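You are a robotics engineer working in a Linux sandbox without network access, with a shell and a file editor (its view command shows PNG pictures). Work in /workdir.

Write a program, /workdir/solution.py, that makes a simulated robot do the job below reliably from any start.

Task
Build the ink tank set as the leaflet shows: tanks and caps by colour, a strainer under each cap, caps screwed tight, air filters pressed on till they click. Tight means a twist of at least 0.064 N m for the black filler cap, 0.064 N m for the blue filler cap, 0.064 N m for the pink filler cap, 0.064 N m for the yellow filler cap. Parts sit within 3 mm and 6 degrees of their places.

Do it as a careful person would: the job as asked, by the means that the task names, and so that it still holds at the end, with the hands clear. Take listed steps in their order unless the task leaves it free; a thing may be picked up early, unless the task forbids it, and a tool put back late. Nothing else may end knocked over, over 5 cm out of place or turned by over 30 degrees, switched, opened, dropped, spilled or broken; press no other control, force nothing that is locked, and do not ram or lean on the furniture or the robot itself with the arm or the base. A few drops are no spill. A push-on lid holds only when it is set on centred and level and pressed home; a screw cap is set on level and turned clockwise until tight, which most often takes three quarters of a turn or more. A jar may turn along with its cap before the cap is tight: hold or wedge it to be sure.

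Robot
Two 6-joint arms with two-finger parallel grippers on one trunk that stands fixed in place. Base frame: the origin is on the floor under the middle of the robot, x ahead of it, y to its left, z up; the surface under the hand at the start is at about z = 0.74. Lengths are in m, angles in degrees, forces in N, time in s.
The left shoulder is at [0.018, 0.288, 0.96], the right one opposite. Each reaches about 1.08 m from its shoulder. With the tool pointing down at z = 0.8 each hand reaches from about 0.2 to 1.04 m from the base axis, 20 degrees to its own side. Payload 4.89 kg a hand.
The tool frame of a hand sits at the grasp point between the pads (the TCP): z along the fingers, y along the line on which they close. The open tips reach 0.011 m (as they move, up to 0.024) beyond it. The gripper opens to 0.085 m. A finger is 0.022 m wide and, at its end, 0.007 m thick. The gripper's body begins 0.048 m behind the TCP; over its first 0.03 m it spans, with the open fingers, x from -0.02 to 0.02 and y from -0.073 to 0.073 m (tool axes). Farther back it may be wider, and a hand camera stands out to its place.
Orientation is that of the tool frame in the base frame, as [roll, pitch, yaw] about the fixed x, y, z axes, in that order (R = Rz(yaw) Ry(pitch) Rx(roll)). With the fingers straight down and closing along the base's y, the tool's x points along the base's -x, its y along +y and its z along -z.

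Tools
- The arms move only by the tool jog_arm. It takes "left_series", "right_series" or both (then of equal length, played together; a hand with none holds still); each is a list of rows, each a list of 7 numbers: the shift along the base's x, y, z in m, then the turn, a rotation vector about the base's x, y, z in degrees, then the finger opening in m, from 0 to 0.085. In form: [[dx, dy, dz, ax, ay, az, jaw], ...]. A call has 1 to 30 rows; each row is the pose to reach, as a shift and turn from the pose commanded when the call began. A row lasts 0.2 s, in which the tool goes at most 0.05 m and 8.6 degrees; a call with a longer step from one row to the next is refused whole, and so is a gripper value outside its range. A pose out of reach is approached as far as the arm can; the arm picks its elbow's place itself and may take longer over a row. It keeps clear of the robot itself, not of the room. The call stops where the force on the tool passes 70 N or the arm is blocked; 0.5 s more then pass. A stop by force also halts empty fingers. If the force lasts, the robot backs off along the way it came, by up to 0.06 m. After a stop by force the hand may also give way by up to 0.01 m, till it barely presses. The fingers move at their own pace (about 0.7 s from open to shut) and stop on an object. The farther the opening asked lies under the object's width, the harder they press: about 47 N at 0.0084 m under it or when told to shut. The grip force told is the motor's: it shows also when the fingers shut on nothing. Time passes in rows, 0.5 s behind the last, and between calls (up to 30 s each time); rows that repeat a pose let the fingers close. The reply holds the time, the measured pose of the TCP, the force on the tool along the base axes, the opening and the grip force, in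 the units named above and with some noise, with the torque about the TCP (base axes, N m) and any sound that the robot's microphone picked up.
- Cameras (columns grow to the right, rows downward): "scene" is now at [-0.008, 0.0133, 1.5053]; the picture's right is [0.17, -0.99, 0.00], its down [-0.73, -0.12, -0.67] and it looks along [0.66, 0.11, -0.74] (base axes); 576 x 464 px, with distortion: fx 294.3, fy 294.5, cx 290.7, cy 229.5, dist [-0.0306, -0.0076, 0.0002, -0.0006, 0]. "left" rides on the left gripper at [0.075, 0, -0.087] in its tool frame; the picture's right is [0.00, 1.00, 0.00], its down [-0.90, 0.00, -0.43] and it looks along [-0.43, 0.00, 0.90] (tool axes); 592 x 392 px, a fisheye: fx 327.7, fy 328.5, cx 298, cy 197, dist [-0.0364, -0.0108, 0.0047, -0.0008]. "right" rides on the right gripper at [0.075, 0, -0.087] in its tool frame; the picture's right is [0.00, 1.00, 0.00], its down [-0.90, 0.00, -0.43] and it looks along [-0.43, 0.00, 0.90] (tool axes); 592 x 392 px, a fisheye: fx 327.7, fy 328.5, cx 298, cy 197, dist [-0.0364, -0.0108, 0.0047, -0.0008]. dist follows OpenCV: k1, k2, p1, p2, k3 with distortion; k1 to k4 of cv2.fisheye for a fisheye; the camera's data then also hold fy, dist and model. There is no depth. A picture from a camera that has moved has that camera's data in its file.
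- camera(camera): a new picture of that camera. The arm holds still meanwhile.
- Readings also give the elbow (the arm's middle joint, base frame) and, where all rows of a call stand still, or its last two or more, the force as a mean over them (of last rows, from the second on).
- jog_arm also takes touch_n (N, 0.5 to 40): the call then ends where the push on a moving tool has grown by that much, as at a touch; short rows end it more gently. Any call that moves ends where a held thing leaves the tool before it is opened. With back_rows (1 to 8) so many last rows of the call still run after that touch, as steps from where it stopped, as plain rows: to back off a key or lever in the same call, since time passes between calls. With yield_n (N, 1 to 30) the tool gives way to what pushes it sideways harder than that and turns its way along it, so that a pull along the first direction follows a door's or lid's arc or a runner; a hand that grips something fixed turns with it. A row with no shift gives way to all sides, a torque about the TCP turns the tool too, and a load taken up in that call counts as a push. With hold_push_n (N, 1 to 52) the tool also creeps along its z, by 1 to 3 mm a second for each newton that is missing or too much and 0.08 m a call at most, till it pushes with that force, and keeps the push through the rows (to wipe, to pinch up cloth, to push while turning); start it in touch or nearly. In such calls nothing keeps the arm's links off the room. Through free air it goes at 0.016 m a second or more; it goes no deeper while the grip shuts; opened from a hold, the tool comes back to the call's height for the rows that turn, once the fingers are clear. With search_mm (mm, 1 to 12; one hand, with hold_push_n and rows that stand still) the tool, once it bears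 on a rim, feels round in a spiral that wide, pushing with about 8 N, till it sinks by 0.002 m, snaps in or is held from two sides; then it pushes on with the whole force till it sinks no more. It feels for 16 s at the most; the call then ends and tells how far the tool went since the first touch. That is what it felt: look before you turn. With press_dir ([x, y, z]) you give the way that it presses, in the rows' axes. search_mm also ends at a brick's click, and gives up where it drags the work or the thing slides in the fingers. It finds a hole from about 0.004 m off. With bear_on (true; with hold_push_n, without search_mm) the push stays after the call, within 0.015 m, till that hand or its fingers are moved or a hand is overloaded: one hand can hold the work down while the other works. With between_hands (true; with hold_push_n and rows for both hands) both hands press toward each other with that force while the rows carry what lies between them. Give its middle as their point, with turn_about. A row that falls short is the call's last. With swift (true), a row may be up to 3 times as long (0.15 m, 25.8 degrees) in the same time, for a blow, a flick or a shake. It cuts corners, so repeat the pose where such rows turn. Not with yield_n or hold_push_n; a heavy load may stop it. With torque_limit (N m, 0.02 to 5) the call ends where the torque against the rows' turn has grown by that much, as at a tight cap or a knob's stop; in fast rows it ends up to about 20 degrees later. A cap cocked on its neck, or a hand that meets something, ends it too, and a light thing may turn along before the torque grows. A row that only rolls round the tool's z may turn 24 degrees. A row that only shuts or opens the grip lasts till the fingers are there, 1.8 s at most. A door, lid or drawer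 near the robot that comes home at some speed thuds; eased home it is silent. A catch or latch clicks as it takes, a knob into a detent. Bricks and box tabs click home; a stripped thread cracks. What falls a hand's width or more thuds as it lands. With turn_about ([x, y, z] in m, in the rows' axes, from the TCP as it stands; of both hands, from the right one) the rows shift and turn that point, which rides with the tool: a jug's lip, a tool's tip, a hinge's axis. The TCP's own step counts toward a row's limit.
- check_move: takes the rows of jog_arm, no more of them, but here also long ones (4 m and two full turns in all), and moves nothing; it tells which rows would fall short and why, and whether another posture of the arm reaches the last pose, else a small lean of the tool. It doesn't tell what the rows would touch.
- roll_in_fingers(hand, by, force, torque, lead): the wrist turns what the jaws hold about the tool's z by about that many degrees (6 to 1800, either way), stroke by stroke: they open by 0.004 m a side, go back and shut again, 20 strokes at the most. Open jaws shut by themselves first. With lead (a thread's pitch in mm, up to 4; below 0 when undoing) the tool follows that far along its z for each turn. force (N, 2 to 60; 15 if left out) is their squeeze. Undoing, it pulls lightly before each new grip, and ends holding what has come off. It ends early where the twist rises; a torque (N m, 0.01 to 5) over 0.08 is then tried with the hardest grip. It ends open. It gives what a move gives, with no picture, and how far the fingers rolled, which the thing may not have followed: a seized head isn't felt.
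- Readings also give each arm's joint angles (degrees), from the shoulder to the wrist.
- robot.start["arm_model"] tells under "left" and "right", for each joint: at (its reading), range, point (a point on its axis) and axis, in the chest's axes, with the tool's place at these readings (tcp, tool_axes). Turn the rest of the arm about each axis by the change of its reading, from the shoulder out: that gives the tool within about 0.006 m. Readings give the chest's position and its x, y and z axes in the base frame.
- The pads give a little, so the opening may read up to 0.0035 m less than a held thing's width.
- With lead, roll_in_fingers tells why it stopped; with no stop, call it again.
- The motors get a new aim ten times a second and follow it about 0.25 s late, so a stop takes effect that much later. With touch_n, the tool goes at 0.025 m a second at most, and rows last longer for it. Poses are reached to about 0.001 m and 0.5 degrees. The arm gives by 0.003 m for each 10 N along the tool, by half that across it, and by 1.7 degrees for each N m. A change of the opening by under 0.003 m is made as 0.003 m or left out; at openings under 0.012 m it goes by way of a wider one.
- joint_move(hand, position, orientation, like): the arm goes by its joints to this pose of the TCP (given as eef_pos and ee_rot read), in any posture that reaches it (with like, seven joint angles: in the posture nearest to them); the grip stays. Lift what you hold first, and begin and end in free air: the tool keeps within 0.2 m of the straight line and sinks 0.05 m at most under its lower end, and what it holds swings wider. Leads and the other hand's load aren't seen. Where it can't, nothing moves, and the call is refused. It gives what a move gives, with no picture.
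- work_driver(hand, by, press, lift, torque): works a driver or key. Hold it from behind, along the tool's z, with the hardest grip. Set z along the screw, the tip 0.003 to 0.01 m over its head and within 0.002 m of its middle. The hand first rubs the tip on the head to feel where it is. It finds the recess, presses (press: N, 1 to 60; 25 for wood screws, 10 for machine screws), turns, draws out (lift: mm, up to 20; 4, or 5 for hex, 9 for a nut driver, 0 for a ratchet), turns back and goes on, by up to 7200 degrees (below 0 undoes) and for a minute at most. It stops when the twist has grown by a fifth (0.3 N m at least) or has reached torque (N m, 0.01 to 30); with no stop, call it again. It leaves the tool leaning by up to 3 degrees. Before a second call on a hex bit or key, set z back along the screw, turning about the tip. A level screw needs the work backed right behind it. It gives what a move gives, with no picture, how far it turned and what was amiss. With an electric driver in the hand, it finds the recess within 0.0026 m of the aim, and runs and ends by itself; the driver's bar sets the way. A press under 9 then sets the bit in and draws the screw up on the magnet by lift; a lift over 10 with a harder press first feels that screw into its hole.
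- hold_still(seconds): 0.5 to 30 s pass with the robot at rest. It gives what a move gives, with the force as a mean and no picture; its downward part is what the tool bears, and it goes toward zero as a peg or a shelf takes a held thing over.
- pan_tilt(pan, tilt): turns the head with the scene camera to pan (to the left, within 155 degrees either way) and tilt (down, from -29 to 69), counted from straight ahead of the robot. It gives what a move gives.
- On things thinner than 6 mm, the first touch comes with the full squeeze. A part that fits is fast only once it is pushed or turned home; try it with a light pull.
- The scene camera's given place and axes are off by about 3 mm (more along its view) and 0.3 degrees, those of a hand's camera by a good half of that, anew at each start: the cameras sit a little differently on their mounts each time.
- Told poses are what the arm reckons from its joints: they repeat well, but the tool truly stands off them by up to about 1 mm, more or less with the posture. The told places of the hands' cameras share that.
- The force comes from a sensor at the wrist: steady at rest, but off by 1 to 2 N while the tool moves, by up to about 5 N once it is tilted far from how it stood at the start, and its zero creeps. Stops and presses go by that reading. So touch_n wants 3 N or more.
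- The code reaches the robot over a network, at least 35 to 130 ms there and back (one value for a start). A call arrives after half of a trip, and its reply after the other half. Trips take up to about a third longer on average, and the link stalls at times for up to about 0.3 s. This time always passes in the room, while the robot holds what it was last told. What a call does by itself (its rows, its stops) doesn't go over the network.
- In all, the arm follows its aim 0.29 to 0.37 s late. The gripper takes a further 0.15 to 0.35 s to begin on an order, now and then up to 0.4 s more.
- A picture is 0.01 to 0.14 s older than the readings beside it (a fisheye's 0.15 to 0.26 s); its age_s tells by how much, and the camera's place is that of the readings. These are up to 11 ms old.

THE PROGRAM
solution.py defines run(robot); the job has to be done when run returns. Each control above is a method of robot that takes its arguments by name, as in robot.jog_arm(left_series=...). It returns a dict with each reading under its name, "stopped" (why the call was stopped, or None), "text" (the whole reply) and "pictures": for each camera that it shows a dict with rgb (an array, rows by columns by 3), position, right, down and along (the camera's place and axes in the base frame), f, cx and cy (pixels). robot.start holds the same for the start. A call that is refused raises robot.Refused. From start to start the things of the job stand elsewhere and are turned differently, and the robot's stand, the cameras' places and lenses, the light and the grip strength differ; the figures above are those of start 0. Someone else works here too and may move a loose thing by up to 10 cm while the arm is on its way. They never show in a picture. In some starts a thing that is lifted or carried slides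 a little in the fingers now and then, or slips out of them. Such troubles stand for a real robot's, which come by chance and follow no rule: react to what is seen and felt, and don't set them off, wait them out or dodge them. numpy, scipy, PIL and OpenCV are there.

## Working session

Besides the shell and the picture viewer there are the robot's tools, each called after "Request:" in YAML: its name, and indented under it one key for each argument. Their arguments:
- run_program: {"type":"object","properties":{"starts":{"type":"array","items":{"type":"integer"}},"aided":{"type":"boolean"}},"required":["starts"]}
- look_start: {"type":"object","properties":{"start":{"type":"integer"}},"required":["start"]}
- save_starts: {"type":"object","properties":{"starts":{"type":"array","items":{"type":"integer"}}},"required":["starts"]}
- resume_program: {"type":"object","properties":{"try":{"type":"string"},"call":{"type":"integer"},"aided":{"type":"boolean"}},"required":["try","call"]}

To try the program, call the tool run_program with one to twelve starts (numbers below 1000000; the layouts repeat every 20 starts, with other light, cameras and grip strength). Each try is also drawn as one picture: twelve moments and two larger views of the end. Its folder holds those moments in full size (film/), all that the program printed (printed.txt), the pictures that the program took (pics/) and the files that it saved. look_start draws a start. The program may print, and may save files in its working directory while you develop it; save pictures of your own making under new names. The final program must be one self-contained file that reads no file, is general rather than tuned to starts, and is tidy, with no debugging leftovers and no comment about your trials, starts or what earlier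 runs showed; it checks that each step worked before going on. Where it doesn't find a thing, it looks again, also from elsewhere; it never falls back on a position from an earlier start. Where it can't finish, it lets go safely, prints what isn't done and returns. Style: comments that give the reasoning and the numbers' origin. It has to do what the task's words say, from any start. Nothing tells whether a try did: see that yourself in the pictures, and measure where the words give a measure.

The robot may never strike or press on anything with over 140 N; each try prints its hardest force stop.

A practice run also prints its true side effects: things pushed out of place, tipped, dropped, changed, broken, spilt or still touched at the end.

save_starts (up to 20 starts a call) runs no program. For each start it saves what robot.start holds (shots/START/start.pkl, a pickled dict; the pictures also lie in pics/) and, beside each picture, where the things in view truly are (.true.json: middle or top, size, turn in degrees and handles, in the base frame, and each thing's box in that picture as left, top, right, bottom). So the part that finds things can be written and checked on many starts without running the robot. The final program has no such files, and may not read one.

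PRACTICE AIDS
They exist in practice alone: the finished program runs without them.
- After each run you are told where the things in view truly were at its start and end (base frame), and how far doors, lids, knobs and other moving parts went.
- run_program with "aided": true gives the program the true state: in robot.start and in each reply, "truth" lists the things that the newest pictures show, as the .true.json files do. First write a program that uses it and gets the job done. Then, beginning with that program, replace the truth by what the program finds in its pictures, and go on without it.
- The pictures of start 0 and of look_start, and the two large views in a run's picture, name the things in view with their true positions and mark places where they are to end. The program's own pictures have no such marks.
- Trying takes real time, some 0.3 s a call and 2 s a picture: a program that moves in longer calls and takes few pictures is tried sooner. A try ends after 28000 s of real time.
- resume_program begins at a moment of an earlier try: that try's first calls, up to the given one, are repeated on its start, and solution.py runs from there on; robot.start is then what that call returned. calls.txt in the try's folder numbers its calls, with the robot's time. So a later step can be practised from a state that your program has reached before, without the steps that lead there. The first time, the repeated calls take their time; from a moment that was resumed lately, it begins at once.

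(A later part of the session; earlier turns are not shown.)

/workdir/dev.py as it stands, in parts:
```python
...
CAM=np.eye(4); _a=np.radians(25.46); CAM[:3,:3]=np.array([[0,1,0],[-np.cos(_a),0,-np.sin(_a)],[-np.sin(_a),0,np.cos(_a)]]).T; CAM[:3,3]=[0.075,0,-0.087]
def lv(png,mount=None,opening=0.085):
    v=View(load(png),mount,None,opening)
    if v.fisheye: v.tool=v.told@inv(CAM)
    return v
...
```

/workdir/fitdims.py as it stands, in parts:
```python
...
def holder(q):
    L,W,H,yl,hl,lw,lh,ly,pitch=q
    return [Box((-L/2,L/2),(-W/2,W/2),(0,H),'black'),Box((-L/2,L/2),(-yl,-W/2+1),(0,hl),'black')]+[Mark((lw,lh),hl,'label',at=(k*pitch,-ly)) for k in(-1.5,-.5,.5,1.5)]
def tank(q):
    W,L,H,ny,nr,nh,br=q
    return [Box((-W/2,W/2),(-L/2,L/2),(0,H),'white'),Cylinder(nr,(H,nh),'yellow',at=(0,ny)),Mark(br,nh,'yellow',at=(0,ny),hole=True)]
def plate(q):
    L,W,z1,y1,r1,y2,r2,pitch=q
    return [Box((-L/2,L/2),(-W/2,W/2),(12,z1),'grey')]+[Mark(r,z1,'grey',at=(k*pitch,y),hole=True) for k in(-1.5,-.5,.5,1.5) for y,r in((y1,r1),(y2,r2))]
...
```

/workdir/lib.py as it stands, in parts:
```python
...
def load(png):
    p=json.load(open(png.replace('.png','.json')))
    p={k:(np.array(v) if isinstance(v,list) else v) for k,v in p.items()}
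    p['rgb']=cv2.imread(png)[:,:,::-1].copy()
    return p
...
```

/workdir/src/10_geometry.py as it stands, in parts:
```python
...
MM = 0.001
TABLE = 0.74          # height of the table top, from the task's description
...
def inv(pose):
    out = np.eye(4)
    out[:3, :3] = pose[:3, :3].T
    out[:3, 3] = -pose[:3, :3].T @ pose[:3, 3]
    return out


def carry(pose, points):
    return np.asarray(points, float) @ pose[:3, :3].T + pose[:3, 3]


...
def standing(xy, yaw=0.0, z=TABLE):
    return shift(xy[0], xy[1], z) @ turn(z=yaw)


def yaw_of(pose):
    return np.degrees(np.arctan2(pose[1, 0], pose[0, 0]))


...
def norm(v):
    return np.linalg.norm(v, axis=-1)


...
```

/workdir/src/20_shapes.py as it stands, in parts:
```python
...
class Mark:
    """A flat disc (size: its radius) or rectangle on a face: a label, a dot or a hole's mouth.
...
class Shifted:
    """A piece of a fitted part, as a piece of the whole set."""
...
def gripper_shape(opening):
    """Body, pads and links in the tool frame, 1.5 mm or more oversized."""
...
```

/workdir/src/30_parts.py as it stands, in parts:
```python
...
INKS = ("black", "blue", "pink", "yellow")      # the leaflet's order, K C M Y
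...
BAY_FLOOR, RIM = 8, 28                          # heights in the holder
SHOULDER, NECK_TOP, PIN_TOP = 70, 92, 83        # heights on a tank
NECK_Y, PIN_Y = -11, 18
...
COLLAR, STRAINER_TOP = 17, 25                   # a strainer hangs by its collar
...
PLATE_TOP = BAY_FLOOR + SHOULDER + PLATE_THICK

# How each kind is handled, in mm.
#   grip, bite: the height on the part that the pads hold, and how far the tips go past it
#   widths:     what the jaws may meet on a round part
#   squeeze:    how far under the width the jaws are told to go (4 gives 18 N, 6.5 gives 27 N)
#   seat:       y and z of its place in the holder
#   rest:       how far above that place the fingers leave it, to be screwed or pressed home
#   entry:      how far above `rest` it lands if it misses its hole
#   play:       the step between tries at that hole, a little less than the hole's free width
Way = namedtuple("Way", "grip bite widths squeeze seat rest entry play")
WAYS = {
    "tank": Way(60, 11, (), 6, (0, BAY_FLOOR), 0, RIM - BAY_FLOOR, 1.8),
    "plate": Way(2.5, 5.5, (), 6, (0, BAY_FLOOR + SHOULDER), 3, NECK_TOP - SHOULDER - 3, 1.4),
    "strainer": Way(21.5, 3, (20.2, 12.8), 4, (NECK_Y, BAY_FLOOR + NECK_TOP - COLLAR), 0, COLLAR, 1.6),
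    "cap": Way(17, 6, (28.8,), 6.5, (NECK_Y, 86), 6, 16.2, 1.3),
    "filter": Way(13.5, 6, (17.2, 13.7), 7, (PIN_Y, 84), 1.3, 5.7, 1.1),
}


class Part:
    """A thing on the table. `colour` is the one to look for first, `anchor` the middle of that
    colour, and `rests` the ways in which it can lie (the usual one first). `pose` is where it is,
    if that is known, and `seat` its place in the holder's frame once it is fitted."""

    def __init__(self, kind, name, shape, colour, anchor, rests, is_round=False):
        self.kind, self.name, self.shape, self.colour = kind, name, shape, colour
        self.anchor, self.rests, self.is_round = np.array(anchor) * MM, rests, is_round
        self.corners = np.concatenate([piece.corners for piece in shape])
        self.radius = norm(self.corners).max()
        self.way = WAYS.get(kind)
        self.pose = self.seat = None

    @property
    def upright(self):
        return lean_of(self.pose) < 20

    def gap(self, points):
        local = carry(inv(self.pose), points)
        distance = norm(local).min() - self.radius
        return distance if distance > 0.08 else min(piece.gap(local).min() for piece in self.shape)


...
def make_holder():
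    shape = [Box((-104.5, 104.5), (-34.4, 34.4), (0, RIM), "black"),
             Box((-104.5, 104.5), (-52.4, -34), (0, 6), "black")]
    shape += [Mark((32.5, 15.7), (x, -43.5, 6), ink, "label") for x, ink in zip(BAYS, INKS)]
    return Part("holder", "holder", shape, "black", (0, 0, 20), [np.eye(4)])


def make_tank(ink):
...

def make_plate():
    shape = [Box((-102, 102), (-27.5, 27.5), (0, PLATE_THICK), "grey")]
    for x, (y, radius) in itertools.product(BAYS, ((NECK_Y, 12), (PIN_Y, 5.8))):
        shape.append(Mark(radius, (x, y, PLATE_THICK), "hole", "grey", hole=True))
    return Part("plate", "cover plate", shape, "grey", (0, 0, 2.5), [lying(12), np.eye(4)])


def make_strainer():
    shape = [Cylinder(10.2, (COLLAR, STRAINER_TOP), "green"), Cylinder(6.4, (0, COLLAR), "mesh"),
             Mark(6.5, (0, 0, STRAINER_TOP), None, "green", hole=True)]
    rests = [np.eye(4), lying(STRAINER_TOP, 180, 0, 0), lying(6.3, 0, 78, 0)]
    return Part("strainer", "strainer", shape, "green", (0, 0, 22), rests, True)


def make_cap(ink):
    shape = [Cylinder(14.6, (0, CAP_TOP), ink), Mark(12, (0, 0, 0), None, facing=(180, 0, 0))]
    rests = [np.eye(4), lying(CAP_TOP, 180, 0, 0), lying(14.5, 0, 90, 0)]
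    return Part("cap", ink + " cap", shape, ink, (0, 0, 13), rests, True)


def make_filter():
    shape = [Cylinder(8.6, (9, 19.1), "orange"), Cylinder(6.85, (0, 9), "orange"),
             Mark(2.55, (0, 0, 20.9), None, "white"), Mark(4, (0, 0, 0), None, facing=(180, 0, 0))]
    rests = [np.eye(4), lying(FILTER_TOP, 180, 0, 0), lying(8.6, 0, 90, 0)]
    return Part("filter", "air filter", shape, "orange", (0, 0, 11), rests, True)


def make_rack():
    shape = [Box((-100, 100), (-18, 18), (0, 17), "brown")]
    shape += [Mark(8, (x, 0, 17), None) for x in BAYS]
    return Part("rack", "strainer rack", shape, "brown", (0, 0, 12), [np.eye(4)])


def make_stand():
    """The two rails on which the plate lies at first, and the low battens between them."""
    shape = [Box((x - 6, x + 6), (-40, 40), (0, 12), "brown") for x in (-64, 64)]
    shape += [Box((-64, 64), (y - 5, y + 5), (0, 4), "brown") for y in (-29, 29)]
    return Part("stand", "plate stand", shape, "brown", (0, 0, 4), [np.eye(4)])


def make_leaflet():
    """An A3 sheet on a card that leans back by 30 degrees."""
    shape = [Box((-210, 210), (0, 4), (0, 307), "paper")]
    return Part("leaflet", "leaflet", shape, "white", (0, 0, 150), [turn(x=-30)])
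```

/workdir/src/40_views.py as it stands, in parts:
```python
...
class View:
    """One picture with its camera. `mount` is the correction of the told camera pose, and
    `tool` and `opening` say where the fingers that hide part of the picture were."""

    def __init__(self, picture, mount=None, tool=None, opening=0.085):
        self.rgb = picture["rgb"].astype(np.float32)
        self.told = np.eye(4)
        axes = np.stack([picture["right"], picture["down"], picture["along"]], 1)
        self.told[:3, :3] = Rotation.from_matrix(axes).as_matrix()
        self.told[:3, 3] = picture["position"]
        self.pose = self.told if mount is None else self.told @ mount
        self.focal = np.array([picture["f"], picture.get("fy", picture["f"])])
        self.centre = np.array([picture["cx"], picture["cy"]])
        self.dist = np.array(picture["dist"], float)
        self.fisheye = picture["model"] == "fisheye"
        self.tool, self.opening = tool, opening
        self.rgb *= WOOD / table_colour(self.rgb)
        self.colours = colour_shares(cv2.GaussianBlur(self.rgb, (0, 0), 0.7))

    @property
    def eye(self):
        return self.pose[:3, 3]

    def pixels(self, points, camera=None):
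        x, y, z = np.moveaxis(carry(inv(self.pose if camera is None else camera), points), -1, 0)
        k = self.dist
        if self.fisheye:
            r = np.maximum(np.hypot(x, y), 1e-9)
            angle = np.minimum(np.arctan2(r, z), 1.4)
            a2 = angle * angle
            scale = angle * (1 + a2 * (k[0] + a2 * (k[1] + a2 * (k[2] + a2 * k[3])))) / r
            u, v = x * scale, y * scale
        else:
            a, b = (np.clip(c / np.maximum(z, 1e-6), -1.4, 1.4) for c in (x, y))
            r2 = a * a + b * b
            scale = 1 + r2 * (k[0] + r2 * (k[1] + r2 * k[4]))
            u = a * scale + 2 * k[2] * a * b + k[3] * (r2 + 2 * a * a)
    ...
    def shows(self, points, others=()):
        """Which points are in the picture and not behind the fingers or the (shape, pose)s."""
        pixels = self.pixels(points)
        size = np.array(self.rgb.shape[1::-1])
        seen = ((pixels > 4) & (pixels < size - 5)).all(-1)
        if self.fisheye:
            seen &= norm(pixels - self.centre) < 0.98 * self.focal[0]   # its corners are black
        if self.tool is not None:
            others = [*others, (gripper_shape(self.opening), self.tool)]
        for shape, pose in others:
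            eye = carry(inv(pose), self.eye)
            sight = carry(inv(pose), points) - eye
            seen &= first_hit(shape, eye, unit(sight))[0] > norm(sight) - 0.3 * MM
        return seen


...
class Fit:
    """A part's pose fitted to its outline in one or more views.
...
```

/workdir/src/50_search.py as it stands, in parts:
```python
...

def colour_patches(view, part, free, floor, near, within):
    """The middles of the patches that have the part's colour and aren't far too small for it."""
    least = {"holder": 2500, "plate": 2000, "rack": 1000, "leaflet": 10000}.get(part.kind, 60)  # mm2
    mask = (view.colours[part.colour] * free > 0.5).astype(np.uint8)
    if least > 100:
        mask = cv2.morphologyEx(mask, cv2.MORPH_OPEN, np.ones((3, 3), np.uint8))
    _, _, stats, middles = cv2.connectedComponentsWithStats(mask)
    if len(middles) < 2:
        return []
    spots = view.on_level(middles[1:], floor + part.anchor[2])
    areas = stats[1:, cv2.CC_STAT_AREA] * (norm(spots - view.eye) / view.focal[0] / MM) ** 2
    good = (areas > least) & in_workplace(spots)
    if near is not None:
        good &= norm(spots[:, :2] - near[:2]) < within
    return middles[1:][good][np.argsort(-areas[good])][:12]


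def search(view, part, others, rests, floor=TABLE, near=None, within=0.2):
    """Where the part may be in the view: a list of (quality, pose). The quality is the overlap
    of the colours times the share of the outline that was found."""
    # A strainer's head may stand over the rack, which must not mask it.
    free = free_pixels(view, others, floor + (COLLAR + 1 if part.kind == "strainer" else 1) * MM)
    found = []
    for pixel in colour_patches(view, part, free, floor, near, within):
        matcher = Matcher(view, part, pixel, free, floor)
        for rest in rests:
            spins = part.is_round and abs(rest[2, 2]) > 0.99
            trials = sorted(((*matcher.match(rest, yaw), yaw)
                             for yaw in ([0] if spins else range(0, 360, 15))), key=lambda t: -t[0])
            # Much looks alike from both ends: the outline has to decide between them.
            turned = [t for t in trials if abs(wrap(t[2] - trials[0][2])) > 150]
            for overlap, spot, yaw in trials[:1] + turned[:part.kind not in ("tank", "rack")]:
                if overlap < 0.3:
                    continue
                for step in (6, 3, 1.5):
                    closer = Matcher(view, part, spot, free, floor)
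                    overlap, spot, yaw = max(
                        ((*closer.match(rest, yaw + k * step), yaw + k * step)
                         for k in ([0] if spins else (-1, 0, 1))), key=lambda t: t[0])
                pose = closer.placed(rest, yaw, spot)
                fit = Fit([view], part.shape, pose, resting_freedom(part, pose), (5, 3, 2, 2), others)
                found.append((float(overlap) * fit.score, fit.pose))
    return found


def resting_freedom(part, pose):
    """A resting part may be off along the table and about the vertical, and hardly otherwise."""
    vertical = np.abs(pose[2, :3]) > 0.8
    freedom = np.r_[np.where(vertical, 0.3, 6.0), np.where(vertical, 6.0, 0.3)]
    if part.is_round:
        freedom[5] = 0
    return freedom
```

View /workdir/v/m.png

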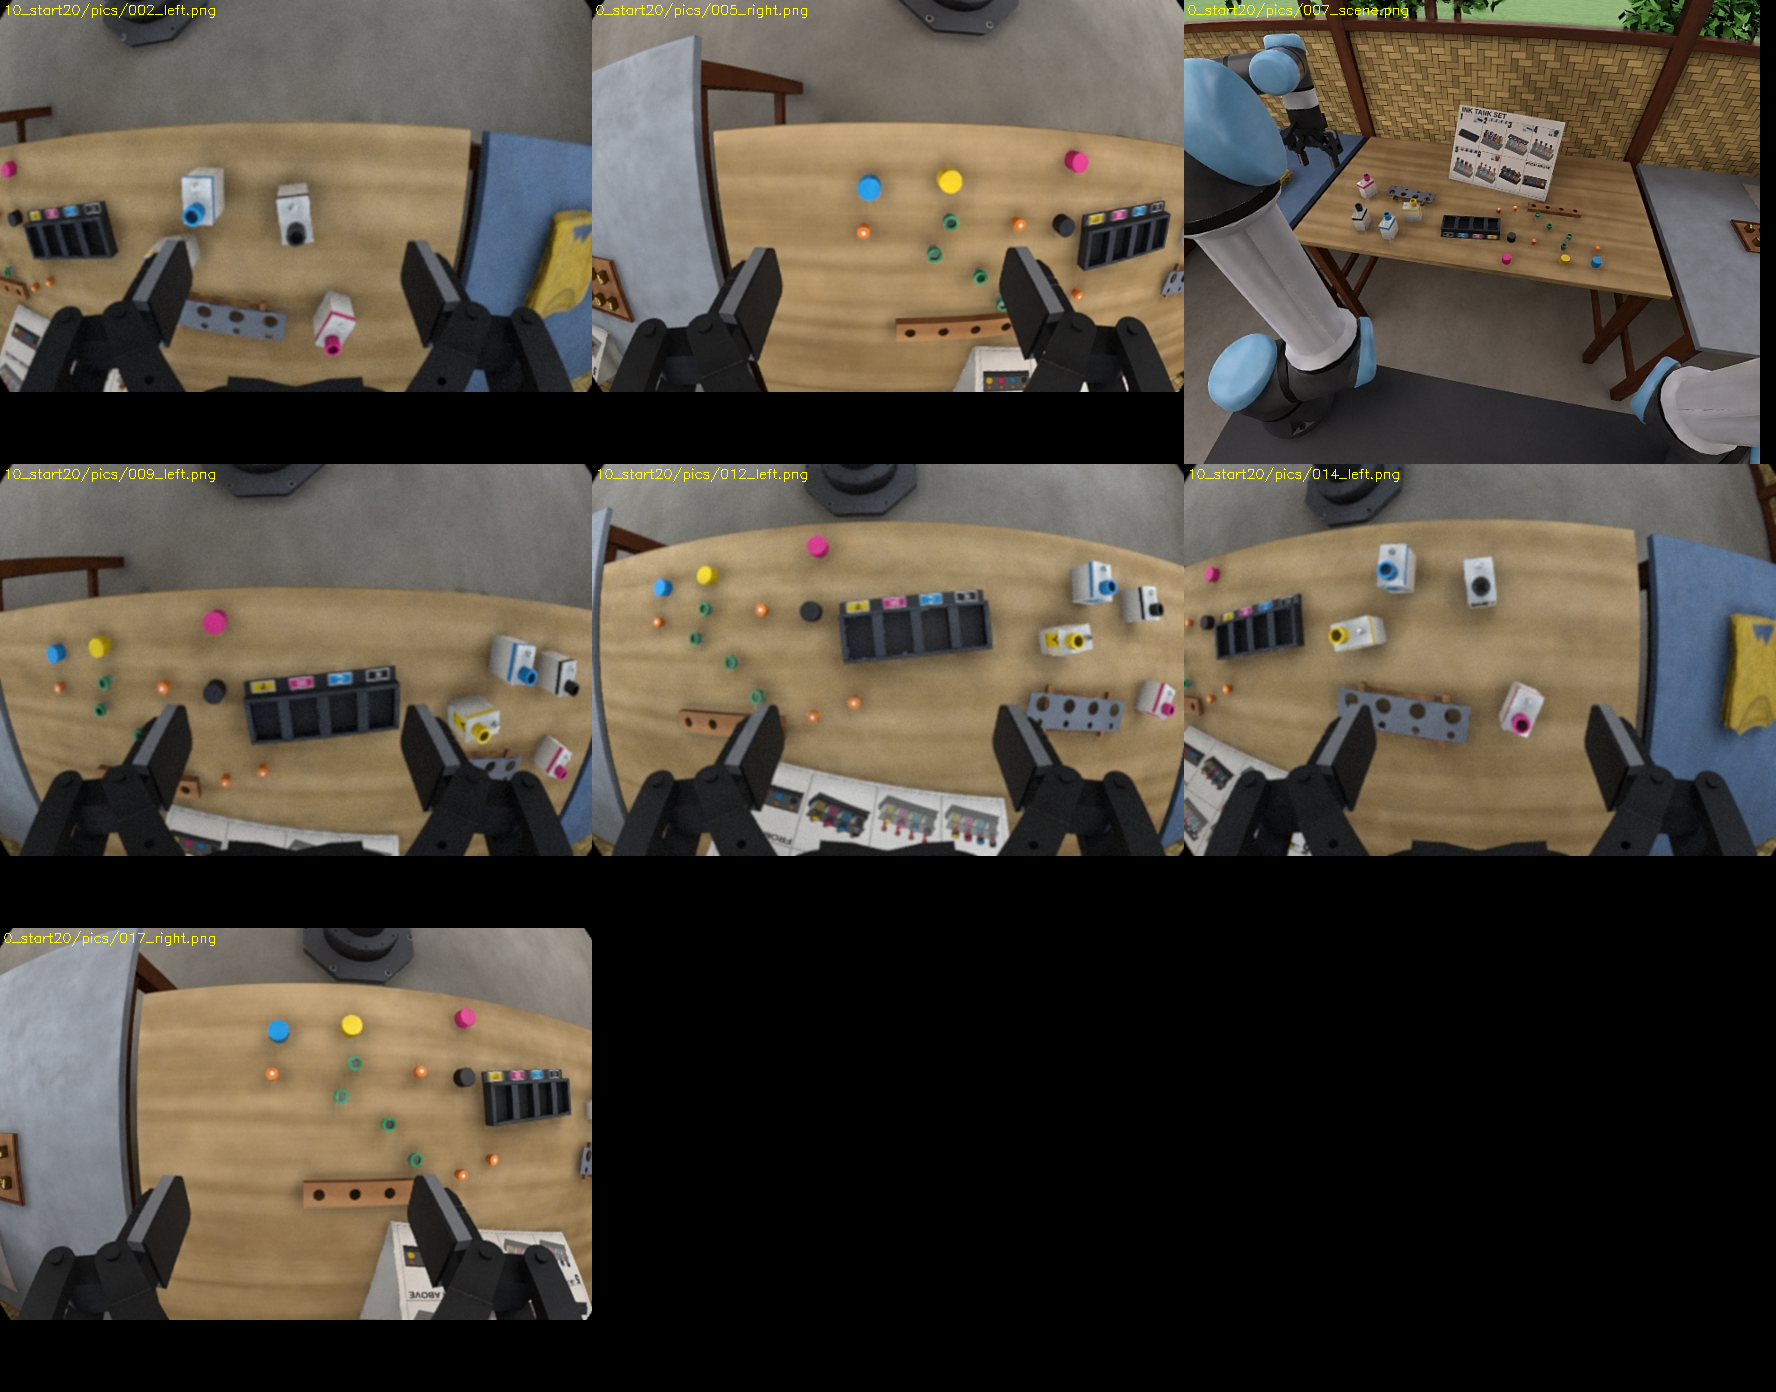

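```bash
cd /workdir && python3 - <<'EOF'
import re
def sub(path, old, new, count=1):
    s=open(path).read(); assert old in s, (path, old); open(path,'w').write(s.replace(old,new,count))

# ---- parts
s=open('src/30_parts.py').read()
a=s.index('# How each kind is handled'); b=s.index('class Part:')
s=s[:a]+'''# How each kind is handled, in mm.
#   grip, bite: the height on the part that the pads hold, and how far the tips go past it
#   widths:     what the jaws meet along the part's y and along its x
#   squeeze:    how far under the width the jaws are told to go (4 gives 18 N, 6.5 gives 27 N)
#   seat:       y and z of its place in the holder
#   rest:       how far above that place the fingers leave it, to be screwed or pressed home
#   entry:      how far above `rest` it lands if it misses its hole
#   play:       the step between tries at that hole, a little less than the hole's free width
#   aside:      the hand's shift (tool x, y) at which the camera sees the place past the part
Way = namedtuple("Way", "grip bite widths squeeze seat rest entry play aside")
WAYS = {
    "tank": Way(58, 12, (56, 36), 6, (0, BAY_FLOOR), 0, RIM - BAY_FLOOR, 1.8, (-60, 0)),
    "plate": Way(2.5, 5.5, (55, 204), 6, (0, BAY_FLOOR + SHOULDER), 3, 19, 1.4, (0, 70)),
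    "strainer": Way(21.5, 3, (20.2, 20.2), 4.2, (NECK_Y, PLATE_TOP), 0, COLLAR, 1.6, (-20, 0)),
    "cap": Way(17, 6, (28.8, 28.8), 6.5, (NECK_Y, 86), 6, 16.2, 1.3, (-20, 0)),
    "filter": Way(13.5, 6, (17.2, 17.2), 7, (PIN_Y, 84), 1.3, 5.7, 1.1, (-15, 0)),
}


'''+s[b:]
s=s.replace('''    if that is known, and `seat` its place in the holder's frame once it is fitted."""''','''    if that is known, `trace` where it last was, and `seat` its place in the holder's frame once
    it is fitted."""''')
s=s.replace('self.pose = self.seat = None','self.pose = self.trace = self.seat = None')
s=s.replace('''    def gap(self, points):
        local = carry(inv(self.pose), points)
        distance = norm(local).min() - self.radius
        return distance if distance > 0.08 else min(piece.gap(local).min() for piece in self.shape)
''','''    @property
    def heights(self):
        return carry(self.pose, self.corners)[:, 2]

    def gaps(self, points):
        """Each point's distance from the part; a rough one if all are far off."""
        local = carry(inv(self.pose), points)
        rough = norm(local) - self.radius
        return rough if rough.min() > 0.08 else np.min([s.gap(local) for s in self.shape], 0)
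''')
s=s.replace('''def make_plate():''','''def socket(part, tank):
    """What shows of the spot on a tank that takes this part: the neck or the air pin's top."""
    if part.kind == "filter":
        return [Mark(2.3, (0, PIN_Y, PIN_TOP), "white", "label")]
    return [tank.shape[2], tank.shape[5]]


def make_plate():''')
open('src/30_parts.py','w').write(s)

# ---- views: what covers a picture
sub('src/40_views.py','''`mount` is the correction of the told camera pose, and
    `tool` and `opening` say where the fingers that hide part of the picture were."""

    def __init__(self, picture, mount=None, tool=None, opening=0.085):''','''`mount` is the correction of the told camera pose, and
    `cover` lists the (shape, pose)s of the fingers and their load, which hide part of it."""

    def __init__(self, picture, mount=None, cover=()):''')
sub('src/40_views.py','self.tool, self.opening = tool, opening','self.cover = list(cover)')
sub('src/40_views.py','''        if self.tool is not None:
            others = [*others, (gripper_shape(self.opening), self.tool)]
        for shape, pose in others:''','''        for shape, pose in [*others, *self.cover]:''')
sub('dev.py','''    v=View(load(png),mount,None,opening)
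    if v.fisheye: v.tool=v.told@inv(CAM)''','''    v=View(load(png),mount)
    if v.fisheye: v.tool=v.told@inv(CAM); v.cover=[(gripper_shape(opening),v.tool)]''')
EOF
cat > src/55_bench.py <<'EOF'


# ---------------------------------------------------------------- what is known of the table

class Bench:
    """All the things on the table, with their poses as far as they are known."""

    def __init__(self):
        self.leaflet, self.rack, self.stand = make_leaflet(), make_rack(), make_stand()
        self.holder, self.plate = make_holder(), make_plate()
        self.tanks = [make_tank(ink) for ink in INKS]
        self.caps = [make_cap(ink) for ink in INKS]
        self.strainers = [make_strainer() for _ in INKS]
        self.filters = [make_filter() for _ in INKS]
        # Each group is masked before the next is sought: the leaflet shows parts, necks look like
        # caps, and any tank has black print.
        self.groups = [[self.leaflet], [self.holder], [self.plate],
                       *([tank] for tank in self.tanks[::-1]), [self.rack],
                       *([cap] for cap in self.caps[::-1]), self.strainers, self.filters]
        self.parts = [part for group in self.groups for part in group] + [self.stand]
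        self.carried = None
        self.seen_at = []       # where things have stood, so where the table is

    def known(self, *but):
        return [part for part in self.parts if part.pose is not None and part not in but]

    def others(self, *but):
        return [(part.shape, part.pose) for part in self.known(*but)]

    def fitted(self):
        return [part for part in self.parts if part.seat is not None]

    def gaps(self, points, *but):
        """Each point's distance from the things. The leaflet is known less well, by 15 mm."""
        return np.min([np.ones(len(points))] + [part.gaps(points) - (part is self.leaflet) * 15 * MM
                                                for part in self.known(*but)], 0)

    def whole_set(self):
        """The holder with all that is fitted, as one part."""
        shape = self.holder.shape + [Shifted(piece, part.seat[:3, 3])
                                     for part in self.fitted() for piece in part.shape]
        if self.plate.seat is None:
            return Part("holder", "holder", shape, "black", (0, 0, 20), [np.eye(4)])
        return Part("holder", "holder", shape, "grey", (0, 0, PLATE_TOP), [np.eye(4)])

    def put(self, part, pose):
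        """Note a pose, or with None that it isn't known. Fitted parts go with the holder."""
        if pose is not None:
            part.trace = pose[:3, 3]
            if part is self.holder:
                pose = standing(part.trace, yaw_of(pose))
        part.pose = pose
        if part is self.holder:
            for fitted in self.fitted():
                self.put(fitted, None if pose is None else pose @ fitted.seat)

    def confirm(self, part, view):
        """Whether the view shows the part within a few mm of its pose, which is then corrected."""
        shape, own = part.shape, [part]
        if part is self.holder:
            shape, own = self.whole_set().shape, [part, *self.fitted()]
        fit = Fit([view], shape, part.pose, resting_freedom(part, part.pose), others=self.others(*own))
        if fit.count < 20 or fit.score < (0.4 if part is self.holder else 0.55):
            return False
        self.put(part, fit.pose)
        return True

    def locate(self, views, fallen=False, only=None):
        """Seek the missing things in the views, or `only` one kind near its trace; with
        `fallen`, however they may lie."""
        for group in self.groups:
            wanted = [part for part in group if part.pose is None and part.seat is None
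                      and part is not self.carried and only in (None, part)]
            if not wanted:
                continue
            part = self.whole_set() if wanted[0] is self.holder else wanted[0]
            rests = part.rests if fallen else part.rests[:1]
            floors = [TABLE]
            if fallen and part.is_round and self.plate.seat is not None:
                floors.append(TABLE + PLATE_TOP * MM)
            usable = [view for view in views if view.fisheye or part is self.leaflet]
            others, near = self.others(), only and only.trace
            sightings = [[found for floor in floors
                          for found in search(view, part, others, rests, floor, near)]
                         for view in usable]
            for pose in self.believed(part, usable, sightings):
                if wanted and self.has_room(part, pose):
                    self.put(wanted.pop(0), pose)
                    self.seen_at.append(pose[:2, 3])
            if part is self.plate and part.pose is not None and self.stand.pose is None:
                self.stand.pose = standing(part.trace, yaw_of(part.pose))

    def believed(self, part, views, sightings):
        """The sighted poses, those first that the views agree on best. A view that has a pose in
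        full sight and doesn't show the part there counts against it."""
        others, ranked = self.others(), []
        for quality, pose in itertools.chain(*sightings):
            votes, weights = [], []
            for view, seen in zip(views, sightings):
                vote = max([q for q, other in seen if alike(part, pose, other)], default=0.0)
                clear = view.shows(carry(pose, part.corners), others).mean() > 0.9
                votes.append(vote)
                weights.append((vote > 0 or clear) / norm(view.eye - pose[:3, 3]) ** 2)
            support = np.average(votes, weights=weights) if quality > 0 else 0.0
            if quality > 0.25 and support > 0.17:
                ranked.append((support + 0.2 * quality, pose))
        return [pose for _, pose in sorted(ranked, key=lambda r: -r[0])]

    def has_room(self, part, pose):
        """Whether the part could be there: not in another thing, and if raised, on the plate."""
        middle = carry(pose, [part.corners.mean(0)])
        if part.is_round and middle[0, 2] > TABLE + PLATE_TOP * MM \
                and (self.plate.pose is None or self.plate.gaps(middle)[0] > 0.02):
            return False
        return self.gaps(middle, self.rack, self.stand, self.leaflet)[0] > 4 * MM


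def alike(part, a, b):
    """Whether two sightings from different places can be of the same thing lying the same way."""
    reach, axis = 0.012 + 0.06 * part.radius, 2 if part.is_round or part.kind == "leaflet" else 0
    cosine = a[:3, axis] @ b[:3, axis]
    return (norm(a[:3, 3] - b[:3, 3]) < reach and abs(a[2, 3] - b[2, 3]) < 6 * MM
            and (abs(cosine) if part.kind == "rack" else cosine) > 0.9)
EOF
python3 - <<'EOF'
def sub(path, old, new, count=1):
    s=open(path).read(); assert old in s, (path, old); open(path,'w').write(s.replace(old,new,count))
p='/workdir/src/50_search.py'
sub(p,'def colour_patches(view, part, free, floor, near, within):','def colour_patches(view, part, free, floor, near):')
sub(p,'good &= norm(spots[:, :2] - near[:2]) < within','good &= norm(spots[:, :2] - near[:2]) < 0.2')
sub(p,'def search(view, part, others, rests, floor=TABLE, near=None, within=0.2):','def search(view, part, others, rests, floor, near):')
sub(p,'colour_patches(view, part, free, floor, near, within):','colour_patches(view, part, free, floor, near):')
p='/workdir/src/55_bench.py'
sub(p,"return self.gaps(middle, self.rack, self.stand, self.leaflet)[0] > 4 * MM","return all(other.gaps(middle)[0] > 4 * MM for other in self.known(self.rack, self.stand))")
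EOF
grep -n "heard" runs/008_start0/printed.txt | head -3 | cut -c1-500; grep -n "stopped in" runs/00[678]_start0/printed.txt | sed 's/.*stopped in/stopped in/' | cut -c1-330 | sort | uniq -c | sort -rn | head -8
```

```text
18:tip 20 t 499.4 pos [697.8 235.4 868. ] [-179.9, 0.7, -174.0] F [-2.9  1.4 19.1] T [-0.1, -0.09, -0.01] w 0.0 37.0 ['heard: snap'] ['heard']
55:tip 30 t 583.2 pos [711.1 131.7 867.8] [-179.6, 1.0, -174.0] F [-3.1  0.3 28.9] T [-0.02, 0.19, -0.02] w 0.0 37.0 ['heard: snap'] ['heard']
      2 stopped in row 5 (left hand): the force on the tool changed by as much as was asked; the commanded pose now lies on the row's line, as far along as the tool got"] []
      2 stopped in row 19 (left hand): the force on the tool changed by as much as was asked; the commanded pose now lies on the row's line, as far along as the tool got"] []
      2 stopped in row 11 (left hand): the force on the tool changed by as much as was asked; the commanded pose now lies on the row's line, as far along as the tool got"] []
      1 stopped in row 4 (left hand): the torque grew by the amount asked; the commanded pose is now the measured one'] []
      1 stopped in row 21 (left hand): the force on the tool changed by as much as was asked; the commanded pose now lies on the row's line, as far along as the tool got"] []
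      1 stopped in row 15 (left hand): the force on the tool changed by as much as was asked; the commanded pose now lies on the row's line, as far along as the tool got"] []
      1 stopped in row 10 (left hand): the force on the tool changed by as much as was asked; the commanded pose now lies on the row's line, as far along as the tool got"] []
```

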